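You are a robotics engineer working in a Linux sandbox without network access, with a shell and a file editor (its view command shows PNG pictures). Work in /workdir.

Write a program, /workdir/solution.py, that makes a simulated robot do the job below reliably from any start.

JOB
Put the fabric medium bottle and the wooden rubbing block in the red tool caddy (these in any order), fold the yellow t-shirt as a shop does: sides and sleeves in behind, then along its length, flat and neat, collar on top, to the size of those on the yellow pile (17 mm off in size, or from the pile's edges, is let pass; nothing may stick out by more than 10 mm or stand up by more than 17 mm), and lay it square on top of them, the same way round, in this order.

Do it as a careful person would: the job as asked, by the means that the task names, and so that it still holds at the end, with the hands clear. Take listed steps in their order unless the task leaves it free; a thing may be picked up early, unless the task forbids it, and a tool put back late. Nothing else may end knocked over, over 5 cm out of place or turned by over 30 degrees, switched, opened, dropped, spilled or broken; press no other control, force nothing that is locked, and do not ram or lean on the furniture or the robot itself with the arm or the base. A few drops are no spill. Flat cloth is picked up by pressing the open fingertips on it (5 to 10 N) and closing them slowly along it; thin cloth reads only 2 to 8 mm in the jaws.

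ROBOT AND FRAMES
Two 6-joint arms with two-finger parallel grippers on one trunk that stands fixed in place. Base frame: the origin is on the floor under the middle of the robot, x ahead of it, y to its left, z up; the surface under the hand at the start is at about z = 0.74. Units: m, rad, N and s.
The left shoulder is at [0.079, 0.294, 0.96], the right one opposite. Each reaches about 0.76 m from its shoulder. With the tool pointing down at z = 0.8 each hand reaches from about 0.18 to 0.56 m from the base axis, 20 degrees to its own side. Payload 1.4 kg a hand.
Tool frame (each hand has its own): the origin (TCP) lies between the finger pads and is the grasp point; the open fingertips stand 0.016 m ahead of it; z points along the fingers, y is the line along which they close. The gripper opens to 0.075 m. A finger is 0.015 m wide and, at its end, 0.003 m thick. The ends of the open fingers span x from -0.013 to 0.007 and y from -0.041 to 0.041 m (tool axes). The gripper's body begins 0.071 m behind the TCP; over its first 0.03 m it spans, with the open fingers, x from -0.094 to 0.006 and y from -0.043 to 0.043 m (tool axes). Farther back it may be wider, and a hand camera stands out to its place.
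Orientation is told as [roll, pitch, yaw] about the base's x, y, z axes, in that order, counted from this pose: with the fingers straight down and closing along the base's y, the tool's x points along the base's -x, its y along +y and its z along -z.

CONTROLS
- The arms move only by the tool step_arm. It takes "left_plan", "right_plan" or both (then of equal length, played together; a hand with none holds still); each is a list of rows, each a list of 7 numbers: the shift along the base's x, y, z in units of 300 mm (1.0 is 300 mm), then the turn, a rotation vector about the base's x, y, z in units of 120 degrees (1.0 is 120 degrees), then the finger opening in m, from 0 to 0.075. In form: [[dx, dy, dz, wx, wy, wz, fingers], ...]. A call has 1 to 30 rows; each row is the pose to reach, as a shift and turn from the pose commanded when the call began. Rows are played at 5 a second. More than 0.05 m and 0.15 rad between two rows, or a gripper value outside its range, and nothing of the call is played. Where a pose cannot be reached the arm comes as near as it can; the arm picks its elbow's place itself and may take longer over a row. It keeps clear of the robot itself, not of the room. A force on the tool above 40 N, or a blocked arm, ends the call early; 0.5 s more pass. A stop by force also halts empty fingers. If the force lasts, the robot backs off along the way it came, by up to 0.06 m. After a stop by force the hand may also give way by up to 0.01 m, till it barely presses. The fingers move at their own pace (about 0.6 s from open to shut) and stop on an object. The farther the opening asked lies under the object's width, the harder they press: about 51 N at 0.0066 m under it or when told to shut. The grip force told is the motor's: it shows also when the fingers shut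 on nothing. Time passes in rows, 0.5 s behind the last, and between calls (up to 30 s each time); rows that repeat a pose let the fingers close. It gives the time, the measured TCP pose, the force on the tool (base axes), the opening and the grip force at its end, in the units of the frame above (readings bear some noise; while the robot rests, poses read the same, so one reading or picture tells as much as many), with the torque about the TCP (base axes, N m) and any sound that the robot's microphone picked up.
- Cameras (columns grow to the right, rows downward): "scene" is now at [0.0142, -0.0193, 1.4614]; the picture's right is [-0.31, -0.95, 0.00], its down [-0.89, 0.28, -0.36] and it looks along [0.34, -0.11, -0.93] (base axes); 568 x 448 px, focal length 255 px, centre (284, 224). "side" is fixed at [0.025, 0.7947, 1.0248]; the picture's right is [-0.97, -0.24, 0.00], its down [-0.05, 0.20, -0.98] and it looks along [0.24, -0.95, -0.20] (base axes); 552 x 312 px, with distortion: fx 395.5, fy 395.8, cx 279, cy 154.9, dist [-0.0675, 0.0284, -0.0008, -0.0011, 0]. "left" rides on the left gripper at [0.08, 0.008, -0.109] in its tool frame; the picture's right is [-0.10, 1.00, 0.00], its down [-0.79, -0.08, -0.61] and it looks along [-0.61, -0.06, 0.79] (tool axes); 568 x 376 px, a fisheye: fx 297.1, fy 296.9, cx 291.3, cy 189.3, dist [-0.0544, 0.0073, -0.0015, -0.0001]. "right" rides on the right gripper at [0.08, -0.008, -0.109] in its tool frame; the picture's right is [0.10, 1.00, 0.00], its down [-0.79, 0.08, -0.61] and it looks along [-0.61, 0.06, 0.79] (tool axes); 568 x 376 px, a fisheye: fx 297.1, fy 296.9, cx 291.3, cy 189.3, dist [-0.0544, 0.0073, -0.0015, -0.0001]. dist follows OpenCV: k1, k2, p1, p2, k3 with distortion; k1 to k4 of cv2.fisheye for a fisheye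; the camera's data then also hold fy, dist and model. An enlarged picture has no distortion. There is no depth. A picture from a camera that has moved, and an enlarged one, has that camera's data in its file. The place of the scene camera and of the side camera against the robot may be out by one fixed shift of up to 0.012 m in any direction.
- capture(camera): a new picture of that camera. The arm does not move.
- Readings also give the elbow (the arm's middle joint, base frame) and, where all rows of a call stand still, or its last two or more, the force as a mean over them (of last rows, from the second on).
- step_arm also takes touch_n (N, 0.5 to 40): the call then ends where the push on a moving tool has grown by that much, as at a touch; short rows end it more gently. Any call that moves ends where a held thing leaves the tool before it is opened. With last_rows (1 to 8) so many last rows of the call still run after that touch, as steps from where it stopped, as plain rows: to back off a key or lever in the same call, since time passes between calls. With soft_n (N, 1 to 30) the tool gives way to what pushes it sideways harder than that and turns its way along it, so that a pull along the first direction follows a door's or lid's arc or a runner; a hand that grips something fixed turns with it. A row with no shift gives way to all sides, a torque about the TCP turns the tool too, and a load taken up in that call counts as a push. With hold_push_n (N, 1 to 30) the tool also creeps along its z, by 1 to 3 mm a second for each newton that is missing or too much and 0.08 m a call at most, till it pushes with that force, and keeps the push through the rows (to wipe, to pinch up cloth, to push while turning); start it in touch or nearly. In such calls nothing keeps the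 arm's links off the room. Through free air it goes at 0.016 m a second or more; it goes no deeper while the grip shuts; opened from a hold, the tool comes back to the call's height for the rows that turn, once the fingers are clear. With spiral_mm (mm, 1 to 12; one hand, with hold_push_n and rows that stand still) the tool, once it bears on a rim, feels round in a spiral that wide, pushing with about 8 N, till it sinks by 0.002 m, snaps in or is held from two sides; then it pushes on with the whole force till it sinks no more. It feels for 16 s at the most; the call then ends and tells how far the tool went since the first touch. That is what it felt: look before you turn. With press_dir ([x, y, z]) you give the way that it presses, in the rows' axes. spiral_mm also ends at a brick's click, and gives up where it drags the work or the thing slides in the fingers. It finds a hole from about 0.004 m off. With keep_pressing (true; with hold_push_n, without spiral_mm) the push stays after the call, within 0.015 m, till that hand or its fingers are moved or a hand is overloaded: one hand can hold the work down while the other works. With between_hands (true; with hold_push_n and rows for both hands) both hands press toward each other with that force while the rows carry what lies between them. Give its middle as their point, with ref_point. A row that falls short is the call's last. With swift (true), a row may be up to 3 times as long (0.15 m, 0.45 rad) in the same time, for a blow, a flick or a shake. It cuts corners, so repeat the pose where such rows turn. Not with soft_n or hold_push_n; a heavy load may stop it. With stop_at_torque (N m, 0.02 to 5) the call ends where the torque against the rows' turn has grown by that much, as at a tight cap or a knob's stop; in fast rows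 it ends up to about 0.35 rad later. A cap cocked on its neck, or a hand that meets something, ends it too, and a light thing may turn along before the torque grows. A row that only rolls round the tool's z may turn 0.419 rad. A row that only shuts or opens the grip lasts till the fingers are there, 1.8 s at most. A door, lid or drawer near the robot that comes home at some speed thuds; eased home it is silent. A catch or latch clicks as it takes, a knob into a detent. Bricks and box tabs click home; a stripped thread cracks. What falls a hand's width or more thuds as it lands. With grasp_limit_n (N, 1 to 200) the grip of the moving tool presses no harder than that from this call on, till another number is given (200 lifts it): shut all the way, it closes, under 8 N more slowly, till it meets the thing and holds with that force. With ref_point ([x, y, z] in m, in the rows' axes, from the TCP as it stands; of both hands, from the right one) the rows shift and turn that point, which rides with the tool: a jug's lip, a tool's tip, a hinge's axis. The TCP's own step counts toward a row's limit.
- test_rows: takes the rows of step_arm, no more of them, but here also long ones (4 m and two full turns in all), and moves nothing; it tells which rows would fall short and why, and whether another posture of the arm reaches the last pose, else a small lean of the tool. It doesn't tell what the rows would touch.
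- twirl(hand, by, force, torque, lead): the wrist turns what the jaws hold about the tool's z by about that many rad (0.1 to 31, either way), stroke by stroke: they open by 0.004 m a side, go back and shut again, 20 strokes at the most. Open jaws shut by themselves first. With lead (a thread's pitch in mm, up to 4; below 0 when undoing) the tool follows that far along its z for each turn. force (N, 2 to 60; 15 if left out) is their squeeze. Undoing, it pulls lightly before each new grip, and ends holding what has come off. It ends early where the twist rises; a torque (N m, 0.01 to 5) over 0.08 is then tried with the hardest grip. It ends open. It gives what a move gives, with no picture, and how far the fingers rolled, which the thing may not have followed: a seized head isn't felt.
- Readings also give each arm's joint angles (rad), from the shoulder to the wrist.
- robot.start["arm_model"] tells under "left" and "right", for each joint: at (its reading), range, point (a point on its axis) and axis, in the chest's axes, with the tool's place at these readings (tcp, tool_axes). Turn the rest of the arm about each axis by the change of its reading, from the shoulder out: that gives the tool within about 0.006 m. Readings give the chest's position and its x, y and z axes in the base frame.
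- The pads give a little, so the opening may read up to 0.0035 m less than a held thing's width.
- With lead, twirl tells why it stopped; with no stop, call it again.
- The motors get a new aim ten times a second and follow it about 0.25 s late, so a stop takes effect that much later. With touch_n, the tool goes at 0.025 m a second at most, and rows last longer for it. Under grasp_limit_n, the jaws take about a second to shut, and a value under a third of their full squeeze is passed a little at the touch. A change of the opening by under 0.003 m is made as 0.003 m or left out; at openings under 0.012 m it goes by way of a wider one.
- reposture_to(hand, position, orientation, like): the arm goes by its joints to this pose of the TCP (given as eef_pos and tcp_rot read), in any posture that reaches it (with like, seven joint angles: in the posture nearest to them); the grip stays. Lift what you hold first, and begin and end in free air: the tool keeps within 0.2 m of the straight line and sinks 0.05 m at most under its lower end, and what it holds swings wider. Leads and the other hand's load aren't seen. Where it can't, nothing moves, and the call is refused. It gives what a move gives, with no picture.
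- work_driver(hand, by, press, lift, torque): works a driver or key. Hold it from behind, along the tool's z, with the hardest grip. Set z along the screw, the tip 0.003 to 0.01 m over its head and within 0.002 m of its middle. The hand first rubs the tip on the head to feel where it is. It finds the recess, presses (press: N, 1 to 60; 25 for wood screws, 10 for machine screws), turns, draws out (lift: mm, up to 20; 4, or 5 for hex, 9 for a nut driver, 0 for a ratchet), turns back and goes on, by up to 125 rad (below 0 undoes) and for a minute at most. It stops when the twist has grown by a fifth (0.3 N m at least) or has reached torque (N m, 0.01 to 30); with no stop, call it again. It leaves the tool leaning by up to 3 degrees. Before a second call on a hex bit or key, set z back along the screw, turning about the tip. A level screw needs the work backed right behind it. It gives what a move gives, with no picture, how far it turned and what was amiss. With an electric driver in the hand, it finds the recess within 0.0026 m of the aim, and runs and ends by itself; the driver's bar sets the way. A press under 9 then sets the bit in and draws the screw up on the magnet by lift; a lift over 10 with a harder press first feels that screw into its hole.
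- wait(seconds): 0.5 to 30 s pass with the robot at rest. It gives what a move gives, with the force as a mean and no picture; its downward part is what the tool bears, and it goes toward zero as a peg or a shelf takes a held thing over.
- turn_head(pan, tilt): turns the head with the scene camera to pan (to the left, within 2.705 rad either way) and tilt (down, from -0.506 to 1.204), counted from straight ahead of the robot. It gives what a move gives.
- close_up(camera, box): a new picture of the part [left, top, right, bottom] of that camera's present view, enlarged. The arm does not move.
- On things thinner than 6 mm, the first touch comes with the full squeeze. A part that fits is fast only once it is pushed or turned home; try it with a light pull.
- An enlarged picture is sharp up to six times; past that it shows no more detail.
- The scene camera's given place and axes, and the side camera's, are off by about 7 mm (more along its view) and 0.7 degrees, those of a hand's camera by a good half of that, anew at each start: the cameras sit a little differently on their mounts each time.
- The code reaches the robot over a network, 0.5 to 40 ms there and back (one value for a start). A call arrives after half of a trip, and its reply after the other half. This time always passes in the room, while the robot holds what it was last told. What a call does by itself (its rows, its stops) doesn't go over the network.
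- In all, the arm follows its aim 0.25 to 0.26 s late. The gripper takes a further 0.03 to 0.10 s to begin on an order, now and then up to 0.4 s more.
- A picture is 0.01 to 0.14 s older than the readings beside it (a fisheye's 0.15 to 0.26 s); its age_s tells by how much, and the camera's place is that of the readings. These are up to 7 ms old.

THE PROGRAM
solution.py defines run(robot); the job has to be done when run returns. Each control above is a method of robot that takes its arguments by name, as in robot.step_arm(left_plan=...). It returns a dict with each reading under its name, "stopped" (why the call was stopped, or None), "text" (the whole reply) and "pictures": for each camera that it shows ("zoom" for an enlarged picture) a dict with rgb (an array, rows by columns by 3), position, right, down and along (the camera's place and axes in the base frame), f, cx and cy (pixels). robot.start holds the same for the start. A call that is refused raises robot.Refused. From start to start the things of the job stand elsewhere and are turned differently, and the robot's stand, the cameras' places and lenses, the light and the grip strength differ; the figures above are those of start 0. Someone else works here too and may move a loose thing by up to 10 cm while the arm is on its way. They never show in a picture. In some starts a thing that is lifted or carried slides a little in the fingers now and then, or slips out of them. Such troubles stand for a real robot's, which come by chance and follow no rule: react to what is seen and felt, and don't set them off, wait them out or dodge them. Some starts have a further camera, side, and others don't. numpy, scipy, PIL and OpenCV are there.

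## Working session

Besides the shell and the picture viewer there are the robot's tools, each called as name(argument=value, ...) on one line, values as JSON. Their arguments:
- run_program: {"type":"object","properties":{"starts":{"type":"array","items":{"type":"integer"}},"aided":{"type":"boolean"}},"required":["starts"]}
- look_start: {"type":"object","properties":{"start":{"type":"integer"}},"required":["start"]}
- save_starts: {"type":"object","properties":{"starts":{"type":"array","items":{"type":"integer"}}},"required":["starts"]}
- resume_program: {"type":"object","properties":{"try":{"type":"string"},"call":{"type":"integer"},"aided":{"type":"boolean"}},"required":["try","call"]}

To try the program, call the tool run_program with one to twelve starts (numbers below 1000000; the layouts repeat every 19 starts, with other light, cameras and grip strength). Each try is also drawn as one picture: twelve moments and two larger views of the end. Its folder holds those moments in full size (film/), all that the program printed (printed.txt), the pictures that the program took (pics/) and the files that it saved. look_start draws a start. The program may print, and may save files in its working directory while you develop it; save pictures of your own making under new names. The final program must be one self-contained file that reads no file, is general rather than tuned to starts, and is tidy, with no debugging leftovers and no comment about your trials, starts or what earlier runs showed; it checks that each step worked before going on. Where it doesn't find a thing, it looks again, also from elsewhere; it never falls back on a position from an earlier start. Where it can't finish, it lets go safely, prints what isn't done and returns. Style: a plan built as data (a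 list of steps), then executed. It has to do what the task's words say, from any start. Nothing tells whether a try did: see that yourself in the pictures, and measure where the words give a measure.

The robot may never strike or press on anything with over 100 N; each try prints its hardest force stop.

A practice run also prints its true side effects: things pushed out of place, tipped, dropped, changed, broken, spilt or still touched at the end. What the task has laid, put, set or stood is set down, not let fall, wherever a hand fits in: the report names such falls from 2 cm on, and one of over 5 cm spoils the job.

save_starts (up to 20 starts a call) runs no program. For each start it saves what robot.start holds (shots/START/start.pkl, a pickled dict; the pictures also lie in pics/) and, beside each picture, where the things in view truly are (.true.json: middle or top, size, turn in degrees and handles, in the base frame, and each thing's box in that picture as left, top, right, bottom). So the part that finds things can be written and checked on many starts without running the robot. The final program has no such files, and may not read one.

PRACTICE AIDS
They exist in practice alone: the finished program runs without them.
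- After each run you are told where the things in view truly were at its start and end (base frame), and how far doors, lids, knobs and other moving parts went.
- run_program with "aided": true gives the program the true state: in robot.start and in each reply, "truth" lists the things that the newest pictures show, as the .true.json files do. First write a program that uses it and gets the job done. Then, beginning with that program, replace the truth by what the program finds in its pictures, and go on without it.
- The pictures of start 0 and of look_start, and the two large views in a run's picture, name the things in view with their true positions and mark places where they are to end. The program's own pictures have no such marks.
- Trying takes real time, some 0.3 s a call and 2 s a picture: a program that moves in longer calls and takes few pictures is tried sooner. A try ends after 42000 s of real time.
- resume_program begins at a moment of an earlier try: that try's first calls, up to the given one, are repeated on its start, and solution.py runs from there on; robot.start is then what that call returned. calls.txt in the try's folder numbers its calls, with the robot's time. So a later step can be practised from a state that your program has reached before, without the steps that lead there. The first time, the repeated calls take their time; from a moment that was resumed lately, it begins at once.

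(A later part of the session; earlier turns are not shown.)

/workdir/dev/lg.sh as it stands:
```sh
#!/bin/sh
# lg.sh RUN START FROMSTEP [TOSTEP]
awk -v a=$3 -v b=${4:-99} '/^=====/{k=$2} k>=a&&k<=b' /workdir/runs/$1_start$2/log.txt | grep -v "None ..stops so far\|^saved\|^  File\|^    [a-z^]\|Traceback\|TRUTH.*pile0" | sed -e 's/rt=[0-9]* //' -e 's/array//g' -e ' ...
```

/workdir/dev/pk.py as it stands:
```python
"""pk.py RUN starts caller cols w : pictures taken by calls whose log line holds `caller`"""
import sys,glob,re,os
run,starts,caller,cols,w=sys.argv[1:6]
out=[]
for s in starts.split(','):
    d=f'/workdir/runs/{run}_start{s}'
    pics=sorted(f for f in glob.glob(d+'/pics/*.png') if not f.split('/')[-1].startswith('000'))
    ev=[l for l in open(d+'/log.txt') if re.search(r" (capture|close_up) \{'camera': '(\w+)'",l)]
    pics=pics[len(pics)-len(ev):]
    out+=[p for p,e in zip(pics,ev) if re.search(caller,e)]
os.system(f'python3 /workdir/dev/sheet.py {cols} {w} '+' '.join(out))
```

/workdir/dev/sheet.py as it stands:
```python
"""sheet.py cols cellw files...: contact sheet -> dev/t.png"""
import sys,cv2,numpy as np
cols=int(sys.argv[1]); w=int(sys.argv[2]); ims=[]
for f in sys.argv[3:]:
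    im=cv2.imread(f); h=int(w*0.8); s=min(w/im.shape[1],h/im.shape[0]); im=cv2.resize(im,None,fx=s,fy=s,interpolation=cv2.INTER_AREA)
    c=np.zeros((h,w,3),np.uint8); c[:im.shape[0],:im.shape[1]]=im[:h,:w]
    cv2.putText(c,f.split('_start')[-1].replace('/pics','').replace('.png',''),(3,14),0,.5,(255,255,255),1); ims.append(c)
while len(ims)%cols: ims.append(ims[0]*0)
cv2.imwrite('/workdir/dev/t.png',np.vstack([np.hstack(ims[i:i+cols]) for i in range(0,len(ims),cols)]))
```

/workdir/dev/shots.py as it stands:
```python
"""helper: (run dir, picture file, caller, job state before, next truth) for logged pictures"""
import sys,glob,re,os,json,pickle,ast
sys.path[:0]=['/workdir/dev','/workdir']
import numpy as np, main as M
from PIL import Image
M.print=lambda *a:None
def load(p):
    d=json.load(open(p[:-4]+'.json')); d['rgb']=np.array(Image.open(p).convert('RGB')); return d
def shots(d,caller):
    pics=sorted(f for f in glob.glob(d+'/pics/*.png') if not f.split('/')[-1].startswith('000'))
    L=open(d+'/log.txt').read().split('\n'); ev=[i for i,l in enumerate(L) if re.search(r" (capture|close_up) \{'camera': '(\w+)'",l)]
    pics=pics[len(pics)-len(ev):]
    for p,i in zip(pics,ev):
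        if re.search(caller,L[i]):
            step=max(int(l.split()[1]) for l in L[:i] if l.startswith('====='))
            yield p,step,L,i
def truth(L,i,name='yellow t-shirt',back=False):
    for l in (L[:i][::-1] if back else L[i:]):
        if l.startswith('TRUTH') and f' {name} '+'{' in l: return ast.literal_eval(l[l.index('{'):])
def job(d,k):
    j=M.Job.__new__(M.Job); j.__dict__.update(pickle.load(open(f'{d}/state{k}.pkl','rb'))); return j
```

```bash
cd /workdir/dev; python3 an98.py 041 | cut -c1-200; python3 an102.py 041; python3 an99.py 041_start49 041_start60 041_start66 041_start74 041_start80; W=160 ./lg.sh 041 78 2 | cut -c1-170 | head -70
```

```text
041_49  L11 hem 143 sh 167 own [  5.   9.  82. -54.] nk -15 | Lturn z 138 dy 190 | R x 637 z 171 dy 242 [-10.  32.   2.] span 365  folded 166 176 slv  73 -55 done 146 189 slv  72 -54
041_60  L3 hem 150 sh 174 own [  6.   4.  66. -65.] nk   4 | Lturn z 138 dy 187 | R x 642 z 171 dy 235 [-9. 34.  0.] span 372  folded 159 180 slv  61 -61
041_66  L9 hem 152 sh 168 own [ 18.   1.  79. -63.] nk  -6 | Lturn z 137 dy 184 | R x 690 z 172 dy 232 [-10.  42.   1.] span 375  folded 157 176 slv  76 -61 done 145 195 slv  67 -69
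041_74  L17 hem 139 sh 174 own [ 11.  20.  76. -44.] nk  -8 | Lturn z 137 dy 186 | R x 635 z 171 dy 234 [-9. 31.  1.] span 367  folded 148 177 slv  75 -45 done 135 180 slv  69 -47
041_80  L4 hem 147 sh 168 own [  3.   4.  72. -69.] nk  -4 | Lturn z 137 dy 186 | R x 690 z 171 dy 235 [-9. 44.  1.] span 377  folded 161 171 slv  64 -69 done 143 174 slv  71 -63
run      hemW shW | stage: (crease-top angle, hem mean v shift, hem spread change)   | pinch1 du yawL yawR wL wR | pinch2 line-top yawL yawR wL wR | steer
041_49  143 168 | f  -1.5  -30    6 p  -3.7  -26    5 d   1.9  -25   23 |  -4.3   7  -6 6.3 6.5 |   0.9  -9 -22 5.0 6.5 | 2.1 3.7
041_66  153 168 | f   4.6    5   34 p   2.3    2   31 d   2.2   16   32 |  -6.1  11  -8 6.1 3.2 |  -3.6   7  -7 7.8 4.3 | 2.2 3.5
041_74  139 175 | f   2.9  -14    6 p   1.1  -14    3 d   1.5  -10   12 |  -9.2   4  -8 3.4 5.8 |   0.9   2 -11 7.4 7.9 | 4.9 6.0
041_80  147 169 | f  -3.3  -25   19 p  -2.5  -24   16 d   2.0  -11   37 |  -7.2  17  -8 6.9 3.9 |  -0.2   2 -12 5.1 5.7 | 4.7 6.0
041_start60 TypeError("'NoneType' object is not subscriptable")
===== 2 put the block in the caddy
#41 look<look_for close_up
 > find_caddy Frame(origin=([0.4561, 0.0927]), angle=-0.7161636352539062)
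 > look_for Frame(origin=([ 0.4633, -0.0279]), angle=-22.61986541748047)
#43 t=50.4 move<hover_over n=13 L p=[ 0.4741 -0.0313 0.8262] e=[ 5 -1 1] lean=[-22 16 -3] F=[-8.1, 5.0, -0.4] w=0.0634 g=0.0
#44 sight<left_hand_view capture
 > register (([ 0.6, -0. , -0.5, -0.2, -0.2, -0.2]), 320)
 > hover_over (Pose(tip=([ 0.4532, -0.0357, 0.7508]), lean=(-23.96248626708985, 10, 0), opening=0.064), Pose(tip=([0.4933, 0.0916, 0.7548]), lean=(23.2838363647
#46 t=51.5 move<pick_up n=1 L p=[ 0.4573 -0.0359 0.8255] e=[4 0 1] lean=[-24 13 -3] F=[-5.4, 3.6, -0.2] w=0.0634 g=0.2
#48 t=52.5 move<pick_up n=2 L p=[ 0.4497 -0.0344 0.7953] e=[-4 1 3] lean=[-24 11 0] F=[1.6, -0.4, 2.1] w=0.0634 g=0.0
#49 t=53.4 settle<pick_up n=1 L p=[ 0.4543 -0.0374 0.7942] e=[-1 -1 1] lean=[-24 12 0] F=[-9.9, 8.1, 0.7] w=0.0634 g=0.1
#50 t=55.3 lower<pick_up n=6 L p=[ 0.4568 -0.0271 0.7798] e=[0 0 0] lean=[-24 12 2] F=[-3.1, 3.6, 0.3] w=0.0636 g=0.5
 ! stopped in row 5 (left hand): the force on the tool changed by as much as was asked; the commanded pose now lies on the row's line, as far along as the tool 
#51 t=57.0 lower<pick_up n=4 L p=[ 0.4549 -0.0288 0.7523] e=[-2 -2 3] lean=[-24 11 2] F=[-0.6, -0.3, 3.0] w=0.0636 g=0.1
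#52 t=59.1 grip<pick_up n=1 L p=[ 0.4559 -0.032 0.7505] e=[-1 -5 1] lean=[-24 12 1] F=[-9.0, 8.0, 2.2] w=0.0336 g=29.8
#54 t=60.3 move<pick_up n=3 L p=[ 0.4543 -0.0404 0.8178] e=[ 1 -5 -5] lean=[-24 13 -4] F=[1.7, -0.6, -4.0] w=0.0336 g=29.6
#56 t=62.4 move<set_in_caddy n=7 L p=[ 0.402 -0.0639 0.8249] e=[-2 -7 -2] lean=[22 9 -2] F=[-1.9, 2.6, -2.5] w=0.0336 g=29.8
#57 sight<left_hand_view capture
 > register (([ 0.8, -1.4, -0.2, -0.4, -0.3, -0.4]), 344)
 > find_caddy Frame(origin=([0.4554, 0.1162]), angle=0.9240454435348511)
#59 t=64.8 move<set_in_caddy n=8 L p=[0.4866 0.0887 0.8247] e=[-7 -3 -2] lean=[24 9 -1] F=[8.1, -4.2, -1.1] w=0.0336 g=29.6
#60 t=65.5 settle<set_in_caddy n=1 L p=[0.4983 0.0877 0.8296] e=[ 0 -6 1] lean=[24 11 -2] F=[-10.1, 4.5, -0.1] w=0.0336 g=30.6
#61 t=69.6 lower<set_in_caddy n=11 L p=[0.4962 0.0877 0.7552] e=[0 0 0] lean=[24 10 -1] F=[-6.9, 3.2, -1.0] w=0.0336 g=30.2
 ! stopped in row 11 (left hand): the force on the tool changed by as much as was asked; the commanded pose now lies on the row's line, as far along as the tool
#62 t=70.9 grip<set_down_and_clear n=1 L p=[0.4958 0.0873 0.7554] e=[0 0 0] lean=[24 10 -1] F=[-0.5, 0.6, -0.2] w=0.0565 g=0.0
#64 t=74.2 move<park n=13 L p=[0.3754 0.4247 1.1137] e=[-5 5 -6] lean=[17 58 0] F=[-0.2, 0.6, -3.3] w=0.0456 g=0.0
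#65 t=74.9 park<set_down_and_clear reposture_to {'hand': 'left', 'position': [0.35724351808986654, 0.4174733305513189, 1.1203804140061135], 'orientation': [-2.7
#66 look<look_for close_up
 > find_caddy Frame(origin=([0.4562, 0.0927]), angle=-0.987762451171875)
#67 look<look_for close_up
 > find_caddy Frame(origin=([0.456 , 0.0921]), angle=0.0)
 > look_for None
#68 look<look_for close_up
 > find_caddy Frame(origin=([0.4561, 0.0927]), angle=-0.9710235595703125)
#69 look<look_for close_up
 > find_caddy Frame(origin=([0.456 , 0.0921]), angle=0.0)
 > look_for None
#70 look<look_for close_up
 > find_caddy Frame(origin=([0.4562, 0.0928]), angle=-0.784820556640625)
#71 look<look_for close_up
 > find_caddy Frame(origin=([0.456 , 0.0921]), angle=0.0)
 > look_for None
#72 look<look_for close_up
 > find_caddy Frame(origin=([0.4562, 0.0928]), angle=-0.8069305419921875)
#73 look<look_for close_up
 > find_caddy Frame(origin=([0.456 , 0.0921]), angle=0.0)
 > look_for None
#74 look<look_for close_up
 > find_caddy Frame(origin=([0.456 , 0.0921]), angle=0.0)
#75 look<look_for close_up
 > find_caddy Frame(origin=([0.455 , 0.0921]), angle=0.0)
 > look_for None
#76 look<look_for close_up
 > find_caddy Frame(origin=([0.4561, 0.0927]), angle=-0.987762451171875)
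#77 look<look_for close_up
 > find_caddy Frame(origin=([0.456 , 0.0921]), angle=0.0)
 > look_for None
 ~~~~~~^^^^^^^^^^^
main.Trouble: the block is not in the caddy

#78 t=82.3 grip n=1 L p=[0.3782 0.4192 1.1172] e=[-2 -1 -3] lean=[15 59 0] F=[-2.5, -0.6, -3.8] w=0.0304 g=0.1
#78 t=82.3 grip n=1 R p=[ 0.4199 -0.4175 1.2793] e=[ 0 2 -1] lean=[-15 80 0] F=[0.3, 0.2, -0.1] w=0.03 g=0.1
#80 t=83.7 move<park n=4 L p=[0.3763 0.4185 1.1159] e=[-4 -2 -4] lean=[15 58 0] F=[1.4, 1.3, 4.4] w=0.0456 g=0.1
#80 t=83.7 move<park n=4 R p=[ 0.4172 -0.4168 1.2706] e=[-3 3 -9] lean=[-15 77 0] F=[2.3, -0.7, 4.4] w=0.0449 g=0.1
#81 t=84.4 park reposture_to {'hand': 'left', 'position': [0.35724351808986654, 0.4174733305513189, 1.1203804140061135], 'orientation': [-2.7755575615628914e-17
#82 t=85.2 park reposture_to {'hand': 'right', 'position': [0.3970150858177243, -0.4149205805937923, 1.291394282369088], 'orientation': [1.942890293094024e-16, 
#83 look close_up
TRUTH yellow t-shirt {'centre': [0.524, -0.29, 0.742], 'corners': [[0.293, -0.123, 0.742], [0.293, -0.456, 0.742], [0.639, -0.542, 0.743], [0.639, -0.038, 0.743
TRUTH pile {'centre': [0.425, -0.682, 0.771], 'yaw': -87.0, 'tilt': 0}
```

View /workdir/dev/t.png

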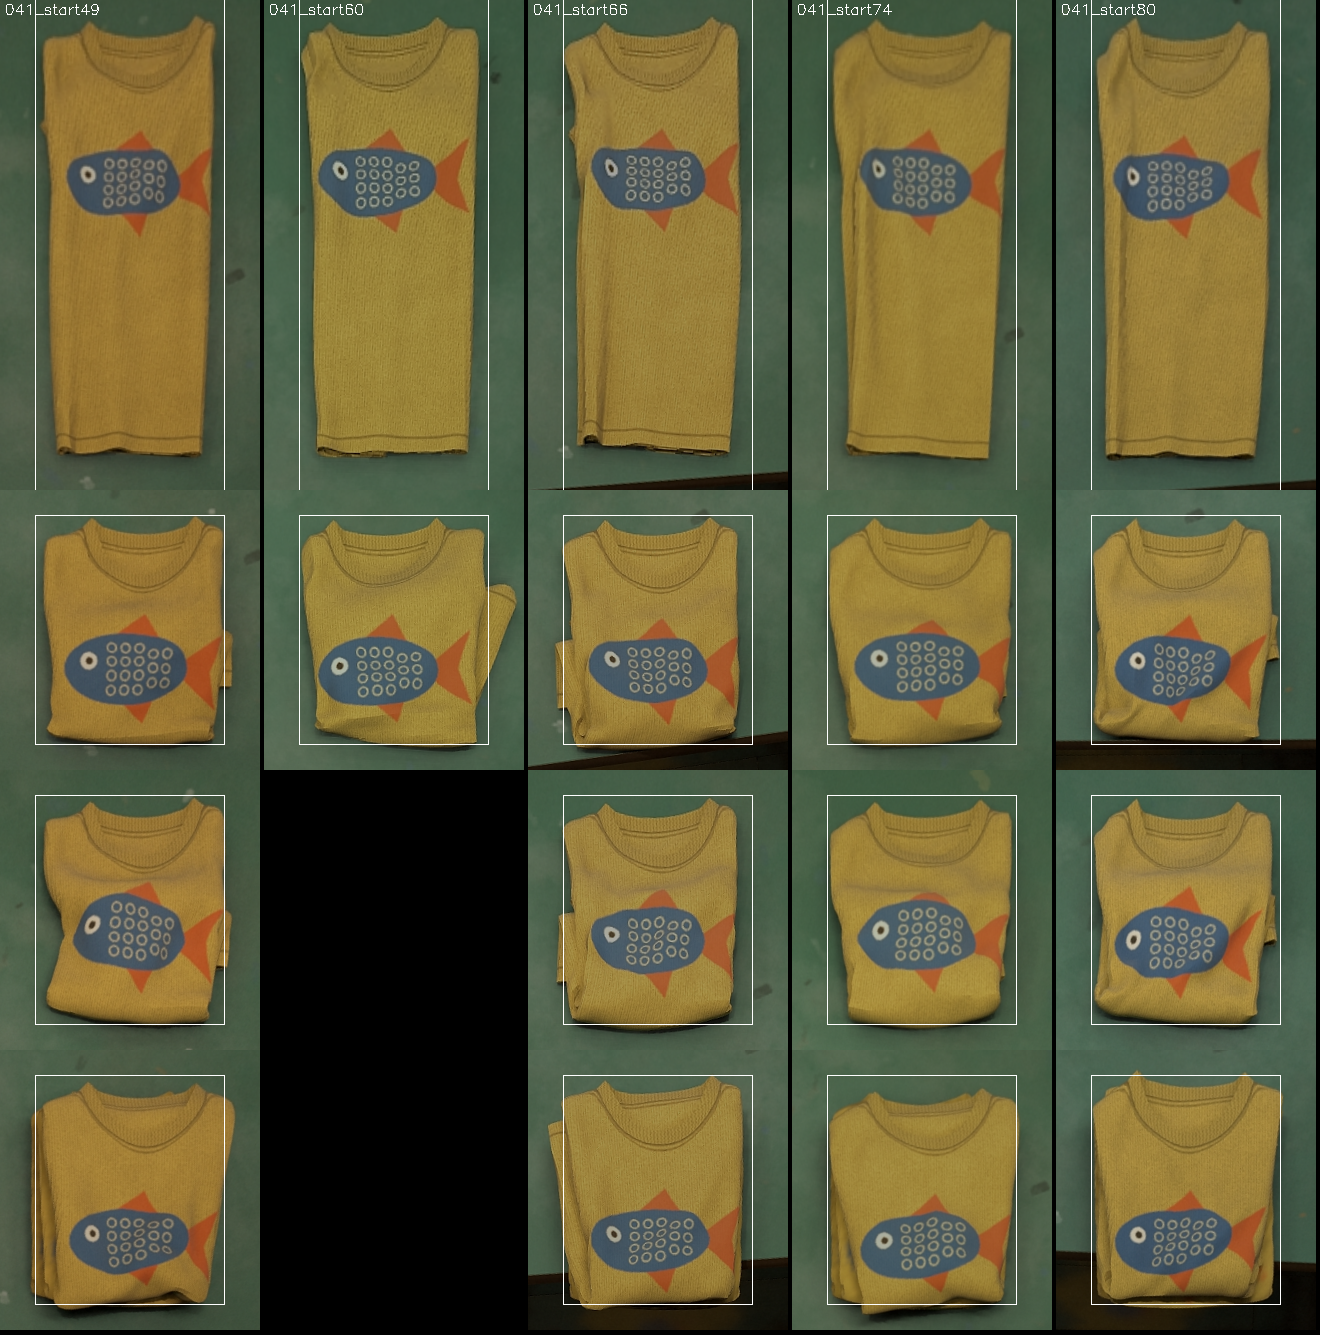

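```bash
cd /workdir/dev && W=170 ./lg.sh 041 78 0 1 | grep -v "park\|^$" | cut -c1-190 | head -50; W=170 ./lg.sh 040 78 2 2 | cut -c1-190 | head -14; python3 pk.py 041 78 "left_hand_view|#66 " 3 620
```

```text
===== 0 look over the table
#5 t=6.2 survey turn_head {'pan': -0.15, 'tilt': 1.0}
#6 look_round<survey capture
#7 look<survey close_up
 > register (([ 2.1, 1.7, -7.1, -0.6, 0.2, 0.5]), 1428)
#9 t=11.5 move<survey n=16 L p=[ 0.3809 -0.1461 0.8816] e=[-4 2 2] lean=[-30 23 -6] F=[-3.9, 5.8, 0.2] w=0.0449 g=0.1
#9 t=11.5 move<survey n=16 R p=[ 0.5653 -0.4295 0.8823] e=[3 0 2] lean=[ 0 21 0] F=[-10.8, 3.9, -1.3] w=0.0449 g=0.2
#10 sight<survey capture
 > register (([-10.5, -7.7, 1.4, 1.6, -1.3, 0.2]), 1282)
#11 sight<survey capture
 > register (([-12.3, -7.8, -3.7, 1.4, 2.3, -1.2]), 1094)
#16 look_round<survey capture
#17 look<see_print close_up
 > register (([32.2, 17.9, 0. , 0. , -0. , -2.9]), 778)
 > see_pile Frame(origin=([ 0.4251, -0.6842]), angle=np.float64(1.7359734939127875))
errors {'left': ([ 0.6, -3.3, 1.9, -0.5, -0. , -0. , 0.6, -2.1, 0.2]), 'right': ([10.3, -0.9, -0.2, -0.5, 0.1, 0.2, 2.2, -0.5, 0.9])}
TRUTH (last seen) yellow t-shirt {'centre': [0.524, -0.29, 0.742], 'corners': [[0.293, -0.123, 0.742], [0.293, -0.456, 0.742], [0.639, -0.542, 0.743], [0.639, -0.038, 0.7
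TRUTH (last seen) pile {'centre': [0.425, -0.682, 0.771], 'yaw': -87.0, 'tilt': 0}
===== 1 put the bottle in the caddy
#18 look<look_for close_up
 > find_caddy Frame(origin=([0.456 , 0.0921]), angle=0.0)
 > look_for Frame(origin=([ 0.3052, -0.0443]), angle=0.0)
#20 t=23.4 move<hover_over n=15 L p=[ 0.313 -0.0525 0.869 ] e=[ 5 -6 -1] lean=[-38 2 0] F=[-4.2, 5.4, -1.8] w=0.075 g=0.0
#21 sight<left_hand_view capture
 > register (([16.4, -5.1, 2. , -0.9, -2.4, 1.1]), 504)
 > hover_over (Pose(tip=([ 0.3112, -0.0523, 0.77 ]), lean=(np.float64(-38.23243072682017), 0, 0), opening=0.075), Pose(tip=([0.409 , 0.0996, 0.774 ]), lean=(-10.0, 0, 0),
#23 t=24.4 move<pick_up n=1 L p=[ 0.3109 -0.0493 0.8685] e=[ 0 3 -3] lean=[-39 -1 1] F=[6.1, -8.2, 0.3] w=0.075 g=0.1
#25 t=25.2 move<pick_up n=1 L p=[ 0.3105 -0.0492 0.8584] e=[-1 3 0] lean=[-39 -1 1] F=[3.5, -2.5, 1.4] w=0.075 g=0.0
#26 t=29.3 lower<pick_up n=12 L p=[ 0.3119 -0.0509 0.7724] e=[1 1 3] lean=[-38 0 0] F=[-1.0, 0.0, 2.3] w=0.075 g=0.0
#27 t=31.6 grip<pick_up n=1 L p=[ 0.3128 -0.0526 0.7701] e=[2 0 0] lean=[-38 0 0] F=[-4.8, 7.6, 1.2] w=0.0386 g=29.9
#29 t=32.8 move<pick_up n=3 L p=[ 0.3143 -0.0551 0.8372] e=[ 3 -3 -5] lean=[-39 1 0] F=[1.3, -0.2, -3.7] w=0.0386 g=30.4
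#31 t=34.7 move<set_in_caddy n=6 L p=[ 0.4029 -0.0557 0.8418] e=[-3 2 -4] lean=[-11 5 -3] F=[6.8, -6.7, -1.6] w=0.0386 g=29.8
#32 sight<left_hand_view capture
 > register (([-15.3, 3.3, 2.3, 1.1, 2.6, -1.8]), 904)
 > find_caddy Frame(origin=([0.465 , 0.1061]), angle=0.0)
#34 t=36.8 move<set_in_caddy n=6 L p=[0.4066 0.1013 0.8447] e=[-2 2 -1] lean=[-9 -1 1] F=[8.3, -3.7, -2.3] w=0.0386 g=30.1
#35 t=40.8 lower<set_in_caddy n=11 L p=[0.4088 0.1012 0.7742] e=[0 0 0] lean=[-10 0 0] F=[-2.1, 1.8, 1.4] w=0.0384 g=30.0
 ! stopped in row 11 (left hand): the force on the tool changed by as much as was asked; the commanded pose now lies on the row's line, as far along as the tool got 
#36 t=41.7 grip<set_down_and_clear n=1 L p=[0.4086 0.1011 0.7744] e=[0 0 0] lean=[-10 0 0] F=[2.3, -2.6, -0.1] w=0.0554 g=0.1
#40 look<look_for close_up
 > find_caddy Frame(origin=([0.4562, 0.0928]), angle=-0.734527587890625)
 > look_for Frame(origin=([0.4134, 0.0993]), angle=0.0)
errors {'left': ([ 9.4, -1.2, 4.6, -1.4, -0.1, -0.5, 1.5, -2.3, -0.1]), 'right': ([10.3, -0.9, -0.2, -0.5, 0.1, 0.2, 2.2, -0.5, 0.9])}
TRUTH (last seen) yellow t-shirt {'centre': [0.524, -0.29, 0.742], 'corners': [[0.293, -0.123, 0.742], [0.293, -0.456, 0.742], [0.639, -0.542, 0.743], [0.639, -0.038, 0.7
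TRUTH (last seen) pile {'centre': [0.425, -0.682, 0.771], 'yaw': -87.0, 'tilt': 0}
===== 2 put the block in the caddy
#42 look<look_for close_up
 > find_caddy Frame(origin=([0.456 , 0.0891]), angle=0.0)
 > look_for Frame(origin=([ 0.4597, -0.0295]), angle=-22.166343688964844)
#44 t=49.9 move<hover_over n=13 L p=[ 0.4722 -0.0337 0.8261] e=[ 7 -2 1] lean=[-22 16 0] F=[-6.3, 5.7, -0.9] w=0.0643 g=0.1
#45 sight<left_hand_view capture
 > register (([ 7.8, -2.2, 6.9, -0.7, -1.3, 0.2]), 512)
 > hover_over (Pose(tip=([ 0.4721, -0.0346, 0.751 ]), lean=(-23.962493896484375, 12, 0), opening=0.064), Pose(tip=([0.4937, 0.0887, 0.755 ]), lean=(24.0, 12, 0), opening=
#47 t=51.2 move<pick_up n=1 L p=[ 0.4745 -0.0344 0.8322] e=[2 0 1] lean=[-23 14 0] F=[-0.3, 1.3, 1.2] w=0.0643 g=0.2
#49 t=52.2 move<pick_up n=2 L p=[ 0.4699 -0.0313 0.7944] e=[-2 3 1] lean=[-23 12 0] F=[-9.1, 6.3, 0.6] w=0.0643 g=0.1
#50 t=53.0 settle<pick_up n=1 L p=[ 0.475 -0.0365 0.7947] e=[1 0 2] lean=[-23 13 0] F=[-9.7, 8.3, 1.1] w=0.0643 g=0.0
#51 t=53.7 settle<pick_up n=1 L p=[ 0.4704 -0.0328 0.7902] e=[-1 3 -3] lean=[-24 12 0] F=[10.4, -7.4, -1.3] w=0.0643 g=0.0
#52 t=56.4 lower<pick_up n=5 L p=[ 0.472 -0.0355 0.7613] e=[0 0 0] lean=[-24 12 0] F=[-9.0, 8.3, 1.6] w=0.0643 g=0.0
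 ! stopped in row 5 (left hand): the force on the tool changed by as much as was asked; the commanded pose now lies on the row's line, as far along as the tool got 
```

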